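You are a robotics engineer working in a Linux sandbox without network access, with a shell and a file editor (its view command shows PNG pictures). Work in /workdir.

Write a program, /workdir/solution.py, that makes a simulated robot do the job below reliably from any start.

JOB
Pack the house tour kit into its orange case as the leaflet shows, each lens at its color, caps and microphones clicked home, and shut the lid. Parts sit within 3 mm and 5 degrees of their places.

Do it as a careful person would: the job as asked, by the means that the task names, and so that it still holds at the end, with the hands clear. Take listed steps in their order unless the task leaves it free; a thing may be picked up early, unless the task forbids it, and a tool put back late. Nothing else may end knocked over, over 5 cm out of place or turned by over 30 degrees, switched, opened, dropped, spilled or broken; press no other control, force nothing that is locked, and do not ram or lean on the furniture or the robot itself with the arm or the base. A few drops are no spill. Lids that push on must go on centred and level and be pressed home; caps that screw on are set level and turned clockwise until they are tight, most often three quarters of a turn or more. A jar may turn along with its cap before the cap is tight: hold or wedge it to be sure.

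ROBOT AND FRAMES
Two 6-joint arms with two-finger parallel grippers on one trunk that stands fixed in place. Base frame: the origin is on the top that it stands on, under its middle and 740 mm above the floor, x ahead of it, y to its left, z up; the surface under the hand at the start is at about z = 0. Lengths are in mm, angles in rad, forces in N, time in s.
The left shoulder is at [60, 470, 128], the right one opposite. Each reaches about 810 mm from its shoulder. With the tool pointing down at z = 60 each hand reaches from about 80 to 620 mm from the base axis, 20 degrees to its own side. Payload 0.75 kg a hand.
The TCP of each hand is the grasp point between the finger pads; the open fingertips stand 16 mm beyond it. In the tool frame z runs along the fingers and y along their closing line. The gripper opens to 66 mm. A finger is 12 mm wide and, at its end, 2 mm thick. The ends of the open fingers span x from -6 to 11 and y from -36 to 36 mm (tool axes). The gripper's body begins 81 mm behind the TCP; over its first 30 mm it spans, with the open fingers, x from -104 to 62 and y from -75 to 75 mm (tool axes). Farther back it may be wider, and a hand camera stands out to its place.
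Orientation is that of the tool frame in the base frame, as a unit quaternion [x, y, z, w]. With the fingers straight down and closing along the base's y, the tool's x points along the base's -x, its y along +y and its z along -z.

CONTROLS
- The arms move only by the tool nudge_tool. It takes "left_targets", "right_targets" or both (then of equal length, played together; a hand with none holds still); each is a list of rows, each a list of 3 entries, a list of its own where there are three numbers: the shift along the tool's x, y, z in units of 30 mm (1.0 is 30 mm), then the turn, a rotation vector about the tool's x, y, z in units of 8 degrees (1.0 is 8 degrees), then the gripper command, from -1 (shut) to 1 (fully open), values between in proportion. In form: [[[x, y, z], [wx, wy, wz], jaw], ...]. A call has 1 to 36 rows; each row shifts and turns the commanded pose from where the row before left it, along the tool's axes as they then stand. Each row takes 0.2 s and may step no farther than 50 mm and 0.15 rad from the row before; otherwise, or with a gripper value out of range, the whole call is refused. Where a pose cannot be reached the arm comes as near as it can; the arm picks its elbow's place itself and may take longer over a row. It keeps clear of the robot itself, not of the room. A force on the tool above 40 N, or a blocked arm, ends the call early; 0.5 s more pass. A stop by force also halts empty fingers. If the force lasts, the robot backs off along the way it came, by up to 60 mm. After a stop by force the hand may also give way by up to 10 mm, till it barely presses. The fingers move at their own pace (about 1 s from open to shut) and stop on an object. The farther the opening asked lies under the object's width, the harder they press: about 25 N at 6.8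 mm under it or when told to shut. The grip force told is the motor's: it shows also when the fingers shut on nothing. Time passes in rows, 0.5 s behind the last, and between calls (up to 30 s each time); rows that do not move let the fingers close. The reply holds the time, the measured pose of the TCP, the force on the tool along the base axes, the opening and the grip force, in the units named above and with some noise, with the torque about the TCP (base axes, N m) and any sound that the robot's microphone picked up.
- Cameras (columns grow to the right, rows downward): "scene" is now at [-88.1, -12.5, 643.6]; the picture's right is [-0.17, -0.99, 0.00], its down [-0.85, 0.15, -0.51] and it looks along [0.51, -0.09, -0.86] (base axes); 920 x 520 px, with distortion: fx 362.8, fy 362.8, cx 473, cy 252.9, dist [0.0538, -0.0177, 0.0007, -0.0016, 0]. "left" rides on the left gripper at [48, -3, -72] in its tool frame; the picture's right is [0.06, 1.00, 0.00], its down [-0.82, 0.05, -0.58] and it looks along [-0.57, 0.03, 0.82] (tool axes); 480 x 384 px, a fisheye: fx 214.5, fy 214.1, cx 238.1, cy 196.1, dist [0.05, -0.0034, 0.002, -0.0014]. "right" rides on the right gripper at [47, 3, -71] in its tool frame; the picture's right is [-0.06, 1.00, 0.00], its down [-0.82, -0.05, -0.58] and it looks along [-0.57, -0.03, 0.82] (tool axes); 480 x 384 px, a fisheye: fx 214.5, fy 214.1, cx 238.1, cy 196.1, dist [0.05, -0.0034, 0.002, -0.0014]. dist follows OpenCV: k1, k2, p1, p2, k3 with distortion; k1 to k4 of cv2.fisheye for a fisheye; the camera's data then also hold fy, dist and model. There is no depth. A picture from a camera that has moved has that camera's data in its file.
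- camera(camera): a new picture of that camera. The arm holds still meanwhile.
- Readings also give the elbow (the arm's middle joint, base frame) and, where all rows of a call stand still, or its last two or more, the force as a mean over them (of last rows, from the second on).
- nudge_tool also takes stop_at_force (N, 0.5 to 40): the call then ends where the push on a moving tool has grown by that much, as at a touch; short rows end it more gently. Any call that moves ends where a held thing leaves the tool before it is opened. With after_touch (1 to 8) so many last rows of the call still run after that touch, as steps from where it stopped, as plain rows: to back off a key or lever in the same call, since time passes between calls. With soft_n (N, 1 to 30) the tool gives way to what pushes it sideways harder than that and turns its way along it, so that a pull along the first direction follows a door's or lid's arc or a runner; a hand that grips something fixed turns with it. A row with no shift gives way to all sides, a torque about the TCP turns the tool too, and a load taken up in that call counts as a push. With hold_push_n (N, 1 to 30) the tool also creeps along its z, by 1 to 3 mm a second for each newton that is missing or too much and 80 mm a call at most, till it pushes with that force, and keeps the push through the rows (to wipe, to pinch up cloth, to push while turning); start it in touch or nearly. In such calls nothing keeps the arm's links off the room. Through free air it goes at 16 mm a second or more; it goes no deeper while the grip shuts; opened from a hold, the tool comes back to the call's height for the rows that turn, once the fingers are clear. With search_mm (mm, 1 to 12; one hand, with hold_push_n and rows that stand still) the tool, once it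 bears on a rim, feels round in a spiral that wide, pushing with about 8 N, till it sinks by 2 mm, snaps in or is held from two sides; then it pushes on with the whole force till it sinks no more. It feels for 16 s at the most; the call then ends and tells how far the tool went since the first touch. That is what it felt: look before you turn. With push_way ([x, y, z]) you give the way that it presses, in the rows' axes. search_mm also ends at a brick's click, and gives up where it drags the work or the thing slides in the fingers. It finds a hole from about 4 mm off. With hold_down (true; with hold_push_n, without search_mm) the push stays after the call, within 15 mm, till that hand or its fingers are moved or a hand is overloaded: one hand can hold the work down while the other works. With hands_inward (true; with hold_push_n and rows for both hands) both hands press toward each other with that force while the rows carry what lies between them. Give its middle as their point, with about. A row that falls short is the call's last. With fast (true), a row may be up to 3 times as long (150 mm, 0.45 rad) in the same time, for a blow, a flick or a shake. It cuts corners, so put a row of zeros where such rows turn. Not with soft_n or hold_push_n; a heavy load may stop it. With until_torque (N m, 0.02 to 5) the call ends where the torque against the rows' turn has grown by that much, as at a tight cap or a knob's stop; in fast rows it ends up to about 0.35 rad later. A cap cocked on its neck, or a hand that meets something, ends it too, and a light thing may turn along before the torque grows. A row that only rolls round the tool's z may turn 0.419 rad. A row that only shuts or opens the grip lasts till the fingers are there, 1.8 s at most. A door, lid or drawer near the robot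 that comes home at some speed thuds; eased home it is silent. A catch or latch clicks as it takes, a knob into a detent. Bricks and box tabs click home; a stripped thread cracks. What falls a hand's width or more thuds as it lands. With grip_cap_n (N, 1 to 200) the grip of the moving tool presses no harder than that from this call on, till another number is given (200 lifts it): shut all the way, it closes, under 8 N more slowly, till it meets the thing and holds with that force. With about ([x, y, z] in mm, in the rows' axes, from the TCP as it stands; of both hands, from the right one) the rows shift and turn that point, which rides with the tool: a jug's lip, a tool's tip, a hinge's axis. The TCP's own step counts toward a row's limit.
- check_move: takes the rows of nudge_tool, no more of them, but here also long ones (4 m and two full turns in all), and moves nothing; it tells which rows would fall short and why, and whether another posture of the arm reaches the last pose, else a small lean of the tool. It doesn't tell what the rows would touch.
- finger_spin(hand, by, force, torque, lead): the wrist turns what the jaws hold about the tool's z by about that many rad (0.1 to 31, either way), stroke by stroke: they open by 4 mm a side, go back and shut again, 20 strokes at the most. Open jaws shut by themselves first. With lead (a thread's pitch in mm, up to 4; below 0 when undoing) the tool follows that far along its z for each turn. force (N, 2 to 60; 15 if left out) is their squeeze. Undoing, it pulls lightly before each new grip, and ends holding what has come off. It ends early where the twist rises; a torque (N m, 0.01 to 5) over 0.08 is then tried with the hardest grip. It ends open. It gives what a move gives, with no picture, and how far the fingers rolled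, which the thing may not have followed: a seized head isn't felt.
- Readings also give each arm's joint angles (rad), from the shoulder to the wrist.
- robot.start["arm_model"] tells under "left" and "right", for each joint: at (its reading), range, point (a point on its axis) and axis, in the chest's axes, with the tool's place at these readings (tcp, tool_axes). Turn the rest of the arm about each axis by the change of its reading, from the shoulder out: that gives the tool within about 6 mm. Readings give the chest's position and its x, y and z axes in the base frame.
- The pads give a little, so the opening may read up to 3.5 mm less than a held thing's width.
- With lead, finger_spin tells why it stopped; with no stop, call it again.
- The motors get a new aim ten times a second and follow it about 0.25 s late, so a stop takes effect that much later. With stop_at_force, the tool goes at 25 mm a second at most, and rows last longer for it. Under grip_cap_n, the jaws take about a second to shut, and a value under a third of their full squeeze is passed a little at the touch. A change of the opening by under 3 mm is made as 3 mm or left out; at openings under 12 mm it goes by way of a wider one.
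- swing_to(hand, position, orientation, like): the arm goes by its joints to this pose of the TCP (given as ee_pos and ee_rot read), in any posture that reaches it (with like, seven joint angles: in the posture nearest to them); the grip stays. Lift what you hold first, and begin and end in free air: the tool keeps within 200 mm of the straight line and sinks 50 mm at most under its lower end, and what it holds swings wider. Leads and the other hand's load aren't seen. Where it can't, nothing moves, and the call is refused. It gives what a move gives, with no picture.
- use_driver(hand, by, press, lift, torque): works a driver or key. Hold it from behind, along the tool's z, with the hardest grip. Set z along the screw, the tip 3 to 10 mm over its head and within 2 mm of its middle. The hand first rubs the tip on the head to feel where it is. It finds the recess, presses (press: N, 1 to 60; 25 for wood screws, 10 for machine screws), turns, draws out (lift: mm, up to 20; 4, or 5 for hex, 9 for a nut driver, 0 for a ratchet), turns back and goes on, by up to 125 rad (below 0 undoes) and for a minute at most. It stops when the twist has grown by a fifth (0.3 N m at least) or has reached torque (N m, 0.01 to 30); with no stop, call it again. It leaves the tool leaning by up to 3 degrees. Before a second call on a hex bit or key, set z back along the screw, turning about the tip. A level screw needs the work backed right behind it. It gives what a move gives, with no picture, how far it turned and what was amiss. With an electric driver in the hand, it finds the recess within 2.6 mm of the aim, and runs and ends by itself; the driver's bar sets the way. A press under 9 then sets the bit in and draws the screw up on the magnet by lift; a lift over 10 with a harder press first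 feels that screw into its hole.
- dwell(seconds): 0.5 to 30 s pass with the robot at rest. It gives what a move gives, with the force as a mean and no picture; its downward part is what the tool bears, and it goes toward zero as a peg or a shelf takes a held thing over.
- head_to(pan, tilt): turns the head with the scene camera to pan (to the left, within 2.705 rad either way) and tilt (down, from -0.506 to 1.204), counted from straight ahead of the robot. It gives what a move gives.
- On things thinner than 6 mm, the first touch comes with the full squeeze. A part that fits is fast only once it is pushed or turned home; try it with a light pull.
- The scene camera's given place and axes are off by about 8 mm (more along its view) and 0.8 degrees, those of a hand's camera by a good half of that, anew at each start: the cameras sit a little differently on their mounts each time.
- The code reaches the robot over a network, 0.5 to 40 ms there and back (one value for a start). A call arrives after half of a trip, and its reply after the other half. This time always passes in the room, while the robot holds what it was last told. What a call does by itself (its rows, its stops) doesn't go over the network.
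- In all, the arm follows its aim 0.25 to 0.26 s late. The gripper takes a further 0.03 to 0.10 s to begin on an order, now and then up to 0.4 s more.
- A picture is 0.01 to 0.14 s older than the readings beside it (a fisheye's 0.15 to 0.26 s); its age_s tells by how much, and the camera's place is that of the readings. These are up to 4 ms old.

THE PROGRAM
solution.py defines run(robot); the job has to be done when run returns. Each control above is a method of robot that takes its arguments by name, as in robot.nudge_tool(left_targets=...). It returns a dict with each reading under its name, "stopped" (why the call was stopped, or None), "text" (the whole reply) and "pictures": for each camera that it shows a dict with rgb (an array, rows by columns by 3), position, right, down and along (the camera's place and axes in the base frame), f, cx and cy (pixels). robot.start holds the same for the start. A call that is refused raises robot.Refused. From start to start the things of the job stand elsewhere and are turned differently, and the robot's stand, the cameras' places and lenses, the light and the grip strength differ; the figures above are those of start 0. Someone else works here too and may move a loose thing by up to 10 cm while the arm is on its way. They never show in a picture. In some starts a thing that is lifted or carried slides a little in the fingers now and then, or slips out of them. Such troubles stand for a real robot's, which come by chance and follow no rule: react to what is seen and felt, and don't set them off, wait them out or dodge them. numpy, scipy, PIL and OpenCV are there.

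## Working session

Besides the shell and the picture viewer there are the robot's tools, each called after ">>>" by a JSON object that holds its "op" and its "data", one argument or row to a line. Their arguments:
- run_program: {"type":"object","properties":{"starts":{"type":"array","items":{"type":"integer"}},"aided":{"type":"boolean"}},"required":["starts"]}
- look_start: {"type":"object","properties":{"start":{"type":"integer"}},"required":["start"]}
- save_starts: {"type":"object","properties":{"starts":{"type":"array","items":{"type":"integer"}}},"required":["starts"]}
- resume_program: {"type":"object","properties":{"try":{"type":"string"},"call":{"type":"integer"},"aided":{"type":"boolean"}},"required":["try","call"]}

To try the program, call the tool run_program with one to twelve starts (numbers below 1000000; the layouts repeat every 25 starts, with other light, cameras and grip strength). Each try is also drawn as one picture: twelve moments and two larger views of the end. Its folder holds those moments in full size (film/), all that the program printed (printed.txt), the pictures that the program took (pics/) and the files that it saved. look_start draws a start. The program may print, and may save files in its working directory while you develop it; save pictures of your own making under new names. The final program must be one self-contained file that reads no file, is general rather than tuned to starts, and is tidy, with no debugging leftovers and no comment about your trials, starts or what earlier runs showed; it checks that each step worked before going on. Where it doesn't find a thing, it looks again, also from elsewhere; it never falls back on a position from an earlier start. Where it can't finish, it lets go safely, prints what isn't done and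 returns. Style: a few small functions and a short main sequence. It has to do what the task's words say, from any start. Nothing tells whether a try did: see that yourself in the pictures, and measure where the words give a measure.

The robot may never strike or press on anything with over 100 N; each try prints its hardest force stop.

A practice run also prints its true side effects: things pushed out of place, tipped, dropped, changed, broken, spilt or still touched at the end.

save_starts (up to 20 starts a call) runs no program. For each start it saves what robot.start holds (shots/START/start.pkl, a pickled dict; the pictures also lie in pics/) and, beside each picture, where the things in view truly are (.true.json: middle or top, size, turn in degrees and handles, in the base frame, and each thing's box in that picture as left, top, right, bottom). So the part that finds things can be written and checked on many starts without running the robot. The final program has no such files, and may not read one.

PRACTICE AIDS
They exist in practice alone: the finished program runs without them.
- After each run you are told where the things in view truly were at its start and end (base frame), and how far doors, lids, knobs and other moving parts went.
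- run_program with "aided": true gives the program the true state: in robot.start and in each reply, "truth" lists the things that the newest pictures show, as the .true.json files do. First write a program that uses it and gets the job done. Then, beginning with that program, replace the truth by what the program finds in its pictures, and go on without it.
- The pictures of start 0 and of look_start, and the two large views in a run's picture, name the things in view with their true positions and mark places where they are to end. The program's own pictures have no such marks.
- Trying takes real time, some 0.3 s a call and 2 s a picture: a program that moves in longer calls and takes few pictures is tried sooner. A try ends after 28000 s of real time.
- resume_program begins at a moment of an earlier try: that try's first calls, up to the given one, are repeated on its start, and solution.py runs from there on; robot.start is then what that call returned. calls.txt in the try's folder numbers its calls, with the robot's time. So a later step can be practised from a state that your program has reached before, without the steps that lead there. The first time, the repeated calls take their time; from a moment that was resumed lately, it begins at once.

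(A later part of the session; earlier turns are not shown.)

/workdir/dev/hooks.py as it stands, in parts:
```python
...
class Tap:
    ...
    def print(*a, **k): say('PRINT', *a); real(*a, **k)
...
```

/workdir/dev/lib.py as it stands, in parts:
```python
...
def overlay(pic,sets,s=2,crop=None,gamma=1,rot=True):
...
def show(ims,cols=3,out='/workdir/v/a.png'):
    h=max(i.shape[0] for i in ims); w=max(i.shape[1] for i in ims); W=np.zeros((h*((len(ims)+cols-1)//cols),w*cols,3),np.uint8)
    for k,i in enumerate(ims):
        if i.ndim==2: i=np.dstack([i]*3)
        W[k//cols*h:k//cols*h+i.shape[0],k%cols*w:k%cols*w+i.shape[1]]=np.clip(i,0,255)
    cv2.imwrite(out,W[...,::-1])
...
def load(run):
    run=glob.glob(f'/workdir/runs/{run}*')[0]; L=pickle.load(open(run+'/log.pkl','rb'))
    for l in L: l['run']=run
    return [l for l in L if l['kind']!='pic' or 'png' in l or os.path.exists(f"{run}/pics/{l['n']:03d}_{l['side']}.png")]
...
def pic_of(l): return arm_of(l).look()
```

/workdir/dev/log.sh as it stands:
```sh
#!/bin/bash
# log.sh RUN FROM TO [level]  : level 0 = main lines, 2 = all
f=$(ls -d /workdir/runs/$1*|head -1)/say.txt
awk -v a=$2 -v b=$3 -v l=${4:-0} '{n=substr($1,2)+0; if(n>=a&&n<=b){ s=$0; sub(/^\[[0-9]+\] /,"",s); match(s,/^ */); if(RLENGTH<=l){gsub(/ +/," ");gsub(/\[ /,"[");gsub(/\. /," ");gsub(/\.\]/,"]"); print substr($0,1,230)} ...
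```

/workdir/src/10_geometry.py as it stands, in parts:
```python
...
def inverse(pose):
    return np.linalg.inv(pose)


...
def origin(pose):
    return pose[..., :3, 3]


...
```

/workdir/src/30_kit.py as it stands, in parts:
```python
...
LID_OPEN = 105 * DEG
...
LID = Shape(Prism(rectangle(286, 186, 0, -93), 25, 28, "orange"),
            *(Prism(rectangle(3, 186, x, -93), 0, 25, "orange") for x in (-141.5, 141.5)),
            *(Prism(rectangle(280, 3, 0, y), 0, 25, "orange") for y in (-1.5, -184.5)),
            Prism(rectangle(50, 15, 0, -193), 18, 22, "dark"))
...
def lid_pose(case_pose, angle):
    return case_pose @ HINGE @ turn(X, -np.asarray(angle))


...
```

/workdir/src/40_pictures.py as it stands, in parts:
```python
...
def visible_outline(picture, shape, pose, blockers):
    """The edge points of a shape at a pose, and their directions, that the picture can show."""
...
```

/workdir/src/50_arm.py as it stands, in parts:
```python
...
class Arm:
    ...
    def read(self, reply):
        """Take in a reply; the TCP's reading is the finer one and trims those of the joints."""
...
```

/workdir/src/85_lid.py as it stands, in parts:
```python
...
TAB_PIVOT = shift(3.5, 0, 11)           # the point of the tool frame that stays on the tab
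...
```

```bash
cd /workdir; dev/log.sh 019_start7 1588 1604 3; cat > /tmp/a.py <<'E'
exec(open('/workdir/dev/all.py').read())
L=load('019_start7'); ims=[]
for l in [l for l in L if l['kind']=='pic' and l['n']>1588]:
    p=pic_of(l); lid=lid_pose(l['state']['case'],LID_OPEN); ims.append(overlay(p,[visible_outline(p,LID,lid,[])[0]],1.2)); print(l['n'],origin(inverse(lid)@l['tool']@TAB_PIVOT),l['opening'])
show(ims[:6],3)
E
python3 /tmp/a.py
```

```text
[1588] PRINT Setback: no grip brings the microphone to its place
[1588] PRINT Not done: a microphone is not packed.
[1588] sweep 0 7.55 45.0 15.0
[1592] lid 0.54 [-2.2 -2.4 -0.6]
[1593] home [-2.7 -1.2 -2.5]
[1594] home [1.6 2.7 -11.2]
[1595] home [0.3 1.5 -4.3]
[1596] home [-0.3 -1.1 -0.1]
[1597] sink 2.5 [-0.2 0.2 -0.1] -0.1 
[1598] sink 5.0 [-0.2 0.2 -0 ] -1.2 
[1599] sink 7.4 [-0.2 0.1 -0.2] -0.2 
[1600] sink 9.9 [-0.3 0.1 -0.2] 2.5 
[1601] tab 0.0
[1604] PRINT Setback: the grip missed the lid's tab
1592 [   5.43 -211.54   10.4 ] 65.7
1602 [  -0.38 -206.14   15.57] 0.0
1609 [   2.48 -226.23   12.49] 66.0
1622 [   4.2  -206.87   20.83] 0.0
1628 [   0.97 -226.36   12.23] 66.0
1637 [   0.35 -196.54   23.07] 59.7
```

View /workdir/v/a.png

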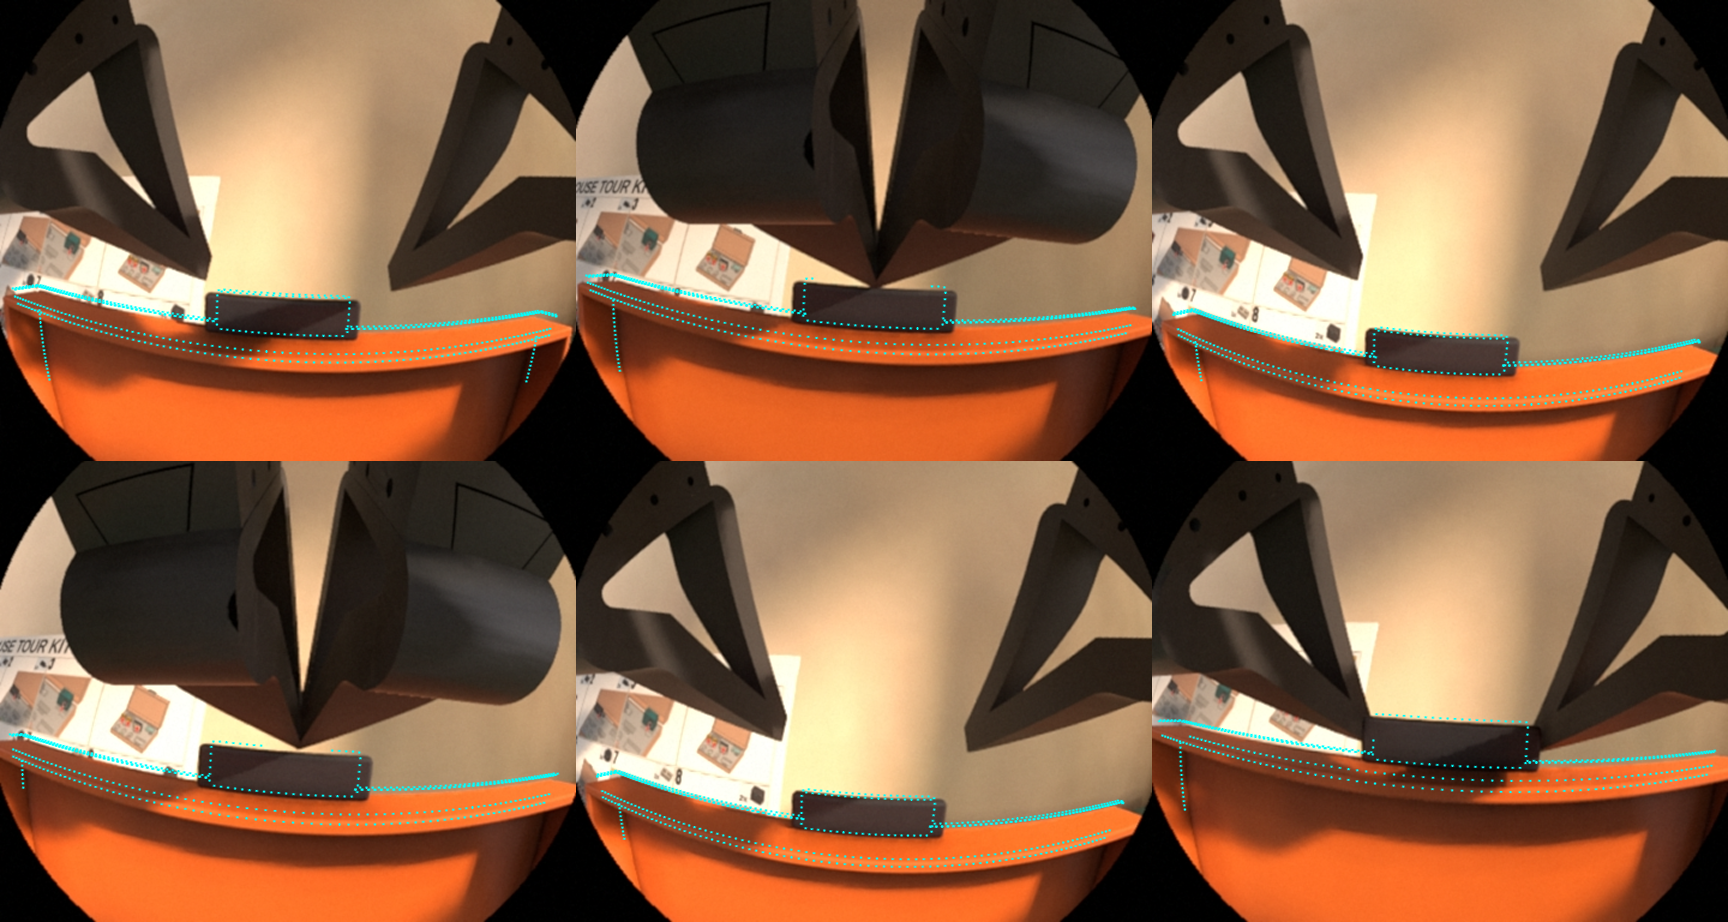

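```bash
cd /workdir; wc -l src/* dev/*
```

```text
       99 src/10_geometry.py
      119 src/20_shapes.py
      132 src/30_kit.py
      136 src/40_pictures.py
      181 src/45_finding.py
      189 src/50_arm.py
      137 src/55_room.py
       83 src/60_calibration.py
      229 src/70_bench.py
       82 src/75_planning.py
      189 src/80_handling.py
       55 src/85_lid.py
       60 src/90_main.py
      449 dev/aims.pkl
       23 dev/all.py
    31375 dev/ba0.pkl
       29 dev/base0.py
       50 dev/base1.py
       14 dev/cam0.py
        8 dev/closeups.py
       41 dev/colours.py
       25 dev/depths.py
        8 dev/dettest.py
        8 dev/ed.py
        7 dev/finger.pkl
       43 dev/finger_ba.py
       17 dev/fixedshow.py
       64 dev/foam_ba.py
       15 dev/holderr.py
   150196 dev/holdset.pkl
       28 dev/holdset.py
       77 dev/hooks.py
       39 dev/kin_fit.py
      315 dev/layouts.pkl
        2 dev/leaflets.pkl
        1 dev/lf_found.pkl
       30 dev/lib.py
       29 dev/lidshow.py
        4 dev/log.sh
        9 dev/maps.py
       16 dev/mont.py
   384641 dev/parts.pkl
       23 dev/parttest.py
       18 dev/plandiag.py
       26 dev/plantest.py
       21 dev/replay.py
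       19 dev/scenetest.py
       32 dev/shapefit.py
       14 dev/tmpl.py
       51 dev/vis0.py
       46 dev/x1.py
       15 dev/x2.py
       32 dev/x3.py
       19 dev/x4.py
   569570 total
```

```bash
cd /workdir; cat src/10_geometry* src/20_shapes* src/30_kit*
```

```text
"""Pack the house tour kit into its case as the leaflet shows, and shut the lid.

Lengths are in mm, angles in rad; a pose is a 4 x 4 matrix, in the base frame unless its name or
its comment says otherwise. The main sequence is at the end of the file.
"""
import collections
import itertools

import cv2
import numpy as np
from scipy.spatial.transform import Rotation

X, Y, Z = 0, 1, 2
DEG = np.pi / 180


class Setback(Exception):
    """A step did not work out; it may be tried again."""


class Missing(Exception):
    """A part cannot be found anywhere."""


# ---------------------------------------------------------------- poses and fitting

def turn(axis, angle):
    """The pose (or stack of poses) that turns by angle about a coordinate axis."""
    pose = np.broadcast_to(np.eye(4), np.shape(angle) + (4, 4)).copy()
    i, j = (axis + 1) % 3, (axis + 2) % 3
    pose[..., i, i] = pose[..., j, j] = np.cos(angle)
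    pose[..., j, i] = np.sin(angle)
    pose[..., i, j] = -pose[..., j, i]
    return pose


def shift(x=0.0, y=0.0, z=0.0):
    """The pose (or stack of poses) that shifts by x, y, z."""
    pose = np.broadcast_to(np.eye(4), np.broadcast(x, y, z).shape + (4, 4)).copy()
    pose[..., X, 3], pose[..., Y, 3], pose[..., Z, 3] = x, y, z
    return pose


def twist(six):
    """The pose (or stack of poses) of a shift and a rotation vector."""
    six = np.asarray(six, float)
    pose = shift(six[..., 0], six[..., 1], six[..., 2])
    pose[..., :3, :3] = Rotation.from_rotvec(six[..., 3:]).as_matrix()
    return pose


def untwist(pose):
    return np.concatenate([pose[..., :3, 3], Rotation.from_matrix(pose[..., :3, :3]).as_rotvec()], -1)


def inverse(pose):
    return np.linalg.inv(pose)


def rotate(pose, vectors):
    return vectors @ np.swapaxes(pose[..., :3, :3], -1, -2)


def apply(pose, points):
    return rotate(pose, points) + pose[..., None, :3, 3]


def origin(pose):
    return pose[..., :3, 3]


def length(vectors):
    return np.linalg.norm(vectors, axis=-1)


def unit(vectors):
    return vectors / (length(vectors)[..., None] + 1e-9)


def dot(a, b):
    return (a * b).sum(-1)


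def grid(*axes):
    """All combinations of the values of the axes, one in each row."""
    return np.stack(np.meshgrid(*axes, indexing="ij"), -1).reshape(-1, len(axes)).astype(float)


def solve(misfit, spread, guess=None, outlier=2.0, rounds=4):
    """Robust least squares for values that are expected within spread of zero."""
    spread = np.asarray(spread, float)
    scaled = np.zeros(len(spread)) if guess is None else guess / np.maximum(spread, 1e-9)
    steps = np.eye(len(spread))
    for _ in range(rounds):
        now = misfit(scaled * spread)
        slope = np.stack([(misfit((scaled + 1e-3 * step) * spread) - now) / 1e-3 for step in steps], 1)
        weighted = slope.T / (1 + (now / outlier) ** 2)
        scaled = scaled - np.linalg.solve(weighted @ slope + steps, weighted @ now + scaled)
    return scaled * spread
# ---------------------------------------------------------------- shapes

def rectangle(width, depth, x=0.0, y=0.0):
    return np.array([(-1, -1), (1, -1), (1, 1), (-1, 1)]) * (width / 2, depth / 2) + (x, y)


def circle(diameter, x=0.0, y=0.0):
    angles = np.arange(0, 360, 9 if diameter > 15 else 30) * DEG
    return np.c_[np.cos(angles), np.sin(angles)] * diameter / 2 + (x, y)


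def at_height(outline, z):
    return np.c_[outline, np.full(len(outline), z)]


def edge_samples(start, end, one_side, other_side, fillet=0.0, spacing=2.5):
    """Points along an edge; each with the edge's direction, its faces' normals and its fillet."""
    count = max(1, int(length(end - start) / spacing))
    points = start + np.outer((np.arange(count) + 0.7) / (count + 0.4), end - start)
    rest = np.r_[unit(end - start), one_side, other_side, fillet]
    return np.c_[points, np.tile(rest, (count, 1))]


class Prism:
    """A convex outline, drawn out from z = low to z = high of a frame, with rounded edges."""

    def __init__(self, outline, low, high, colour, fillet=0.0, frame=np.eye(4)):
        self.colour = colour
        along = unit(np.roll(outline, -1, 0) - outline)
        out = np.c_[along[:, Y], -along[:, X]]
        before = np.roll(out, 1, 0)
        core = outline - fillet * (out + before) / (1 + dot(out, before))[:, None]
        self.corners = apply(frame, np.vstack([at_height(outline, low), at_height(outline, high)]))
        self.normals = rotate(frame, np.vstack([at_height(out, 0), (0, 0, -1), (0, 0, 1)]))
        self.reach = (self.corners @ self.normals.T).max(0)
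        foot, top = (apply(frame, at_height(core, z)) for z in (low + fillet, high - fillet))
        sides, down, up = self.normals[:-2], self.normals[-2], self.normals[-1]
        edges = []
        for i in range(len(outline)):
            edges.append(edge_samples(top[i - 1], top[i], sides[i - 1], up, fillet))
            if high > low:
                edges.append(edge_samples(foot[i - 1], foot[i], sides[i - 1], down, fillet))
                edges.append(edge_samples(foot[i], top[i], sides[i - 1], sides[i], fillet))
        self.edges = np.vstack(edges)
        self.flat, self.round = high == low, len(outline) > 8
        near, far = np.r_[outline.min(0), low], np.r_[outline.max(0), high]
        self.middle, self.half = frame @ shift(*(near + far) / 2), (far - near) / 2
        self.radius = self.half[X] if self.round else 0.0

    def entry(self, points, eye, margin):
        """Where the sight from the eye (0) to each point (1) enters the prism, grown by margin; else inf."""
        rate = self.normals @ (points - eye).T + 1e-9
        crossing = (self.reach + margin - self.normals @ eye)[:, None] / rate
        enter = np.where(rate < 0, crossing, 0).max(0)
        return np.where(enter < np.where(rate > 0, crossing, np.inf).min(0), enter, np.inf)


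def balls_in(low, high, radius):
    """Balls (x, y, z, radius) that fill a box."""
    axes = [np.linspace(a + radius, b - radius, 1 + int(np.ceil((b - a - 2 * radius) / (1.4 * radius))))
            for a, b in zip(low, high)]
    return grid(*axes, [radius])


def mark(outline, z, colour, frame=np.eye(4)):
    """A flat patch on a face that looks along the frame's z."""
    patch = Prism(outline, z, z, colour, frame=frame)
    patch.edges[:, 6:9] = patch.edges[:, 9:12]
    return patch


class Shape:
    """Prisms and the flat marks on them."""

    def __init__(self, *prisms):
        self.prisms = prisms
        self.solids = [prism for prism in prisms if not prism.flat]
        self.edges = np.vstack([prism.edges for prism in prisms])
        corners = np.vstack([prism.corners for prism in prisms])
        self.corners, self.low, self.high = corners, corners.min(0), corners.max(0)

    def hides(self, points, eye, margin):
        return np.any([np.zeros(len(points))] + [solid.entry(points, eye, margin) < 1 for solid in self.solids], 0)

    def first_met(self, points, eye):
        """Which prism the sight from the eye through each of the points meets first; -1 for none."""
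        entries = np.array([prism.entry(points, eye, 0.02 * i * prism.flat) for i, prism in enumerate(self.prisms)])
        return np.where(np.isfinite(entries).any(0), entries.argmin(0), -1)

    def outline(self, eye):
        """Points on the edges that show from the eye, and the edges' directions there."""
        core, along, one, other, fillet = np.split(self.edges, [3, 6, 9, 12], 1)
        sight = unit(eye - core)
        facing = np.c_[dot(one, sight), dot(other, sight)]
        contour = (facing.min(1) < 0) & (facing.max(1) > 0)
        crease = (facing.min(1) > 0.15) & (abs(dot(one, other) - 0.25) < 0.5)
        marked = (facing.min(1) > 0.25) & (dot(one, other) > 0.999)
        grazing = unit(np.cross(along, sight))
        grazing *= np.sign(dot(grazing, one + other))[:, None]
        points = core + fillet * np.where(contour[:, None], grazing, unit(one + other))
        shown = np.flatnonzero(contour | crease | marked)
        shown = shown[~self.hides(points[shown], eye, -0.6)]
        return points[shown], along[shown]


def corner_shift(shape, pose, other):
    """How far a shape's corners lie apart, at the most, between two poses."""
    return length(apply(pose, shape.corners) - apply(other, shape.corners)).max()


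class Body:
    """A shape at a pose."""

    def __init__(self, name, shape, pose=None):
        self.name, self.shape, self.pose = name, shape, pose

    def hides(self, points, eye, margin=1.5):
        local = apply(inverse(self.pose), np.vstack([points, eye]))
        return self.shape.hides(local[:-1], local[-1], margin)
# ---------------------------------------------------------------- the kit, as the leaflet shows it
# The case's frame: origin under its middle, x to the right, y toward the hinge.

PINCH = np.array([3.5, 0.0, 15.0])      # middle of the fingertips' line of contact, tool frame
FOAM = 36.0
HINGE = shift(0, 93, FOAM)
LID_OPEN = 105 * DEG
FACING_FRONT = turn(X, 90 * DEG)        # its z looks along -y
LENS_HOLES = (-105, -50, 5)

POCKETS = [
    *(circle(35, x, -48) for x in LENS_HOLES),
    rectangle(73, 39, 85, -48), rectangle(67, 23, 22, 8), rectangle(35, 14, -105, 4), rectangle(35, 14, -55, 4),
    np.array([(-116.5, 37.5), (-33, 37.5), (-33, 41.2), (-3.3, 41.2),
              (-3.3, 62.8), (-33, 62.8), (-33, 66.5), (-116.5, 66.5)]),
    np.array([(65.5, 38.5), (98.3, 38.5), (98.3, 29.2), (122.2, 29.2),
              (122.2, 38.5), (124.5, 38.5), (124.5, 65.5), (65.5, 65.5)])]
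LABELS = [*(rectangle(40, 9, x, -75) for x in LENS_HOLES), rectangle(40, 9, 85, -76),
          rectangle(40, 9, 22, -12), rectangle(50, 9, -80, -12), rectangle(50, 9, 95, 74.5),
          rectangle(50, 9, -75, 75)]
FOAM_TOP = Shape(*(mark(outline, FOAM, None) for outline in [rectangle(279.6, 179.6), *POCKETS, *LABELS]))
CASE = Shape(Prism(rectangle(286, 186), 0, FOAM, "orange"), mark(rectangle(280, 180), FOAM, "grey"))
LID = Shape(Prism(rectangle(286, 186, 0, -93), 25, 28, "orange"),
            *(Prism(rectangle(3, 186, x, -93), 0, 25, "orange") for x in (-141.5, 141.5)),
            *(Prism(rectangle(280, 3, 0, y), 0, 25, "orange") for y in (-1.5, -184.5)),
            Prism(rectangle(50, 15, 0, -193), 18, 22, "dark"))
LEANING = turn(X, 63 * DEG)
LEAFLET = Shape(Prism(rectangle(420, 297, 0, 148.5), -5, 0, "white", frame=LEANING))
LEAFLET_FOOT = Shape(Prism(rectangle(420, 100, 0, 50), -1, 0, "white", frame=LEANING),
                     *(mark(rectangle(78, 48, x, 52), 0, "orange", LEANING) for x in (-153, -27, 122)))
WALL = Shape(Prism(rectangle(2000, 100, 0, 50), 0, 900, None))


def lid_pose(case_pose, angle):
    return case_pose @ HINGE @ turn(X, -np.asarray(angle))


OPEN_CASE = Shape(*CASE.prisms, *(Prism(rectangle(*2 * plate.half[:2]), -plate.half[Z], plate.half[Z], plate.colour,
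                                        frame=lid_pose(np.eye(4), LID_OPEN) @ plate.middle) for plate in LID.solids))


class Kind:
    """A sort of part. Its frame has its origin under its first prism and, when packed, the case's axes.

    It looks the same after each of its spins, and can lie on the table in each of its rests,
    of which one is the usual one.
    A grip is a pose of the tool in its frame; the fingertips go bite deep beside it.
    """

    def __init__(self, name, prisms, spins=1, bite=10.0, usual=0):
        self.name, self.shape, block = name, Shape(*prisms), prisms[0]
        self.size, self.middle, self.round = 2 * block.half, origin(block.middle), block.round
        self.usual = usual
        self.centre = (self.shape.low + self.shape.high) / 2
        self.spins = turn(Z, np.arange(spins) * 360 / spins * DEG)
        self.rests = [shift(z=-apply(face, self.shape.corners)[:, Z].min()) @ face for face in
                      [*turn(X, np.array([0, -90, 180, 90]) * DEG), *turn(Y, np.array([90, -90]) * DEG)]]
        self.rests = np.array(self.rests[:3 if self.round else 6]) @ shift(*-self.middle * (1, 1, 0))
        self.rests[:, :2, 3] -= apply(self.rests, self.middle[None])[:, 0, :2]
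        grips = []
        for axis, hand in ((X, turn(Z, 90 * DEG)), (Y, np.eye(4)), (Z, turn(X, 90 * DEG))):
            if self.size[axis] < 60 and not (self.round and axis == Y):
                sideways = [other for other in (X, Y, Z) if other != axis and (other == Z or not self.round)]
                pinches = [np.zeros(3), *(sign * (block.half - bite) * np.eye(3)[other]
                                          for other in sideways for sign in (1, -1))]
                for pinch, flip, pitch in itertools.product(pinches, (0, 180), range(0, 360, 15)):
                    pose = shift(*self.middle + pinch) @ hand @ turn(Y, pitch * DEG) @ turn(Z, flip * DEG)
                    grips.append((pose @ shift(*-PINCH), self.size[axis], length(pinch[:2]),
                                  ((block.half + pinch * np.sign(pose[:3, Z])) / (abs(pose[:3, Z]) + 1e-6)).min()))
        self.grips, self.widths, levers, bites = (np.array(each) for each in zip(*grips))
        self.awkwardness = self.widths / 40 + levers / 10 + np.maximum(9 - bites, 0) / 2

    def stands_round(self, pose):
        return self.round and abs(pose[Z, Z]) > 0.9


def lens(colour, height):
    return Kind(colour + " lens", [
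        Prism(circle(34), 0, height, "dark", 1.2), Prism(circle(34.1), height / 3, height * 2 / 3, colour),
        mark(circle(29.2), height, colour), mark(circle(21.2), height, "glass"), mark(circle(9.5), height, "navy")], 24)


ALONG_X = turn(Z, 90 * DEG) @ FACING_FRONT
BLUE_LENS, GREEN_LENS, RED_LENS = lens("blue", 34), lens("green", 30), lens("red", 42)
CAP = Kind("cap", [Prism(circle(38.8), 0, 12, "dark", 1.2)], 24, bite=8.0)
BATTERY = Kind("battery", [Prism(rectangle(34, 13), 0, 40, "yellow", 1.4)], 2)
LIGHT = Kind("light", [Prism(rectangle(66, 22), 0, 42, "dark", 1.0),
                       mark(rectangle(60, 36.5, 0, 21), 11, "white", FACING_FRONT)])
CAMERA = Kind("camera", [Prism(rectangle(58, 26), 0, 42, "teal", 1.0), mark(circle(8, -17, 0), 42, "red"),
                         Prism(circle(22, 15, 26), 13, 22, "dark", frame=FACING_FRONT)])
TRIPOD = Kind("tripod", [Prism(rectangle(81.6, 27.6), 0, 27.8, "dark", 1.5),
                         Prism(circle(11.5, 0, 14), 41, 49, "dark", frame=ALONG_X),
                         Prism(circle(20, 0, 14), 49, 65, "grey", 0.5, frame=ALONG_X)], bite=9.0)
CHARGER = Kind("charger", [Prism(rectangle(72, 38), 0, 26, "white", 0.3),
                           *(mark(rectangle(25, 15, x), 26, "dark") for x in (-18.5, 18.5))], 2, bite=7.0)
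MIC = Kind("microphone", [Prism(rectangle(23.8, 13.8), 0, 27.8, "dark", 1.4),
                          mark(circle(4, 0, 22.5), 7, "cyan", FACING_FRONT)], bite=8.0, usual=1)

# A part's foot goes in at the height rim of the case's frame, and sinks by depth.
Place = collections.namedtuple("Place", "kind x y rim depth clicks")
PLACES = [
    Place(TRIPOD, -74.75, 52, FOAM, 16, False), Place(CAMERA, 95, 52, FOAM, 26, False),
    Place(LIGHT, 22, 8, FOAM, 26, False), *(Place(BATTERY, x, 4, FOAM, 25, False) for x in (-105, -55)),
    *(Place(kind, x, -48, FOAM, kind.size[Z] - 16, False)
      for kind, x in zip((BLUE_LENS, GREEN_LENS, RED_LENS), LENS_HOLES)),
    *(Place(CAP, x, -48, 52, 8, True) for x in LENS_HOLES),
    Place(CHARGER, 85, -48, FOAM, 16, False), *(Place(MIC, x, -48, 46, 14, True) for x in (66.5, 103.5))]
KINDS = list(dict.fromkeys(place.kind for place in PLACES))


def seat_of(place, lift=0.0):
    """The pose of a packed part in the case's frame, lifted from there."""
    return shift(place.x, place.y, place.rim - place.depth + lift)


class Part(Body):
    """A loose part that has been seen, and how well its colours matched."""

    def __init__(self, kind, quality, pose):
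        super().__init__(kind.name, kind.shape, pose)
        self.kind, self.quality = kind, quality
        self.checked = False            # whether it was seen from close by, and which way it faces

    @property
    def centre(self):
        return apply(self.pose, self.kind.centre[None])[0]

    def overlaps(self, other, eye):
        """Whether the two take up the same spot of the table, or of a picture taken from the eye."""
        outlines = [cv2.convexHull(np.float32(apply(part.pose, part.shape.corners)[:, :2])) for part in (self, other)]
        return (cv2.intersectConvexConvex(*outlines)[0] > 0.2 * min(map(cv2.contourArea, outlines))
                or other.hides(self.centre[None], eye)[0] or self.hides(other.centre[None], eye)[0])
```

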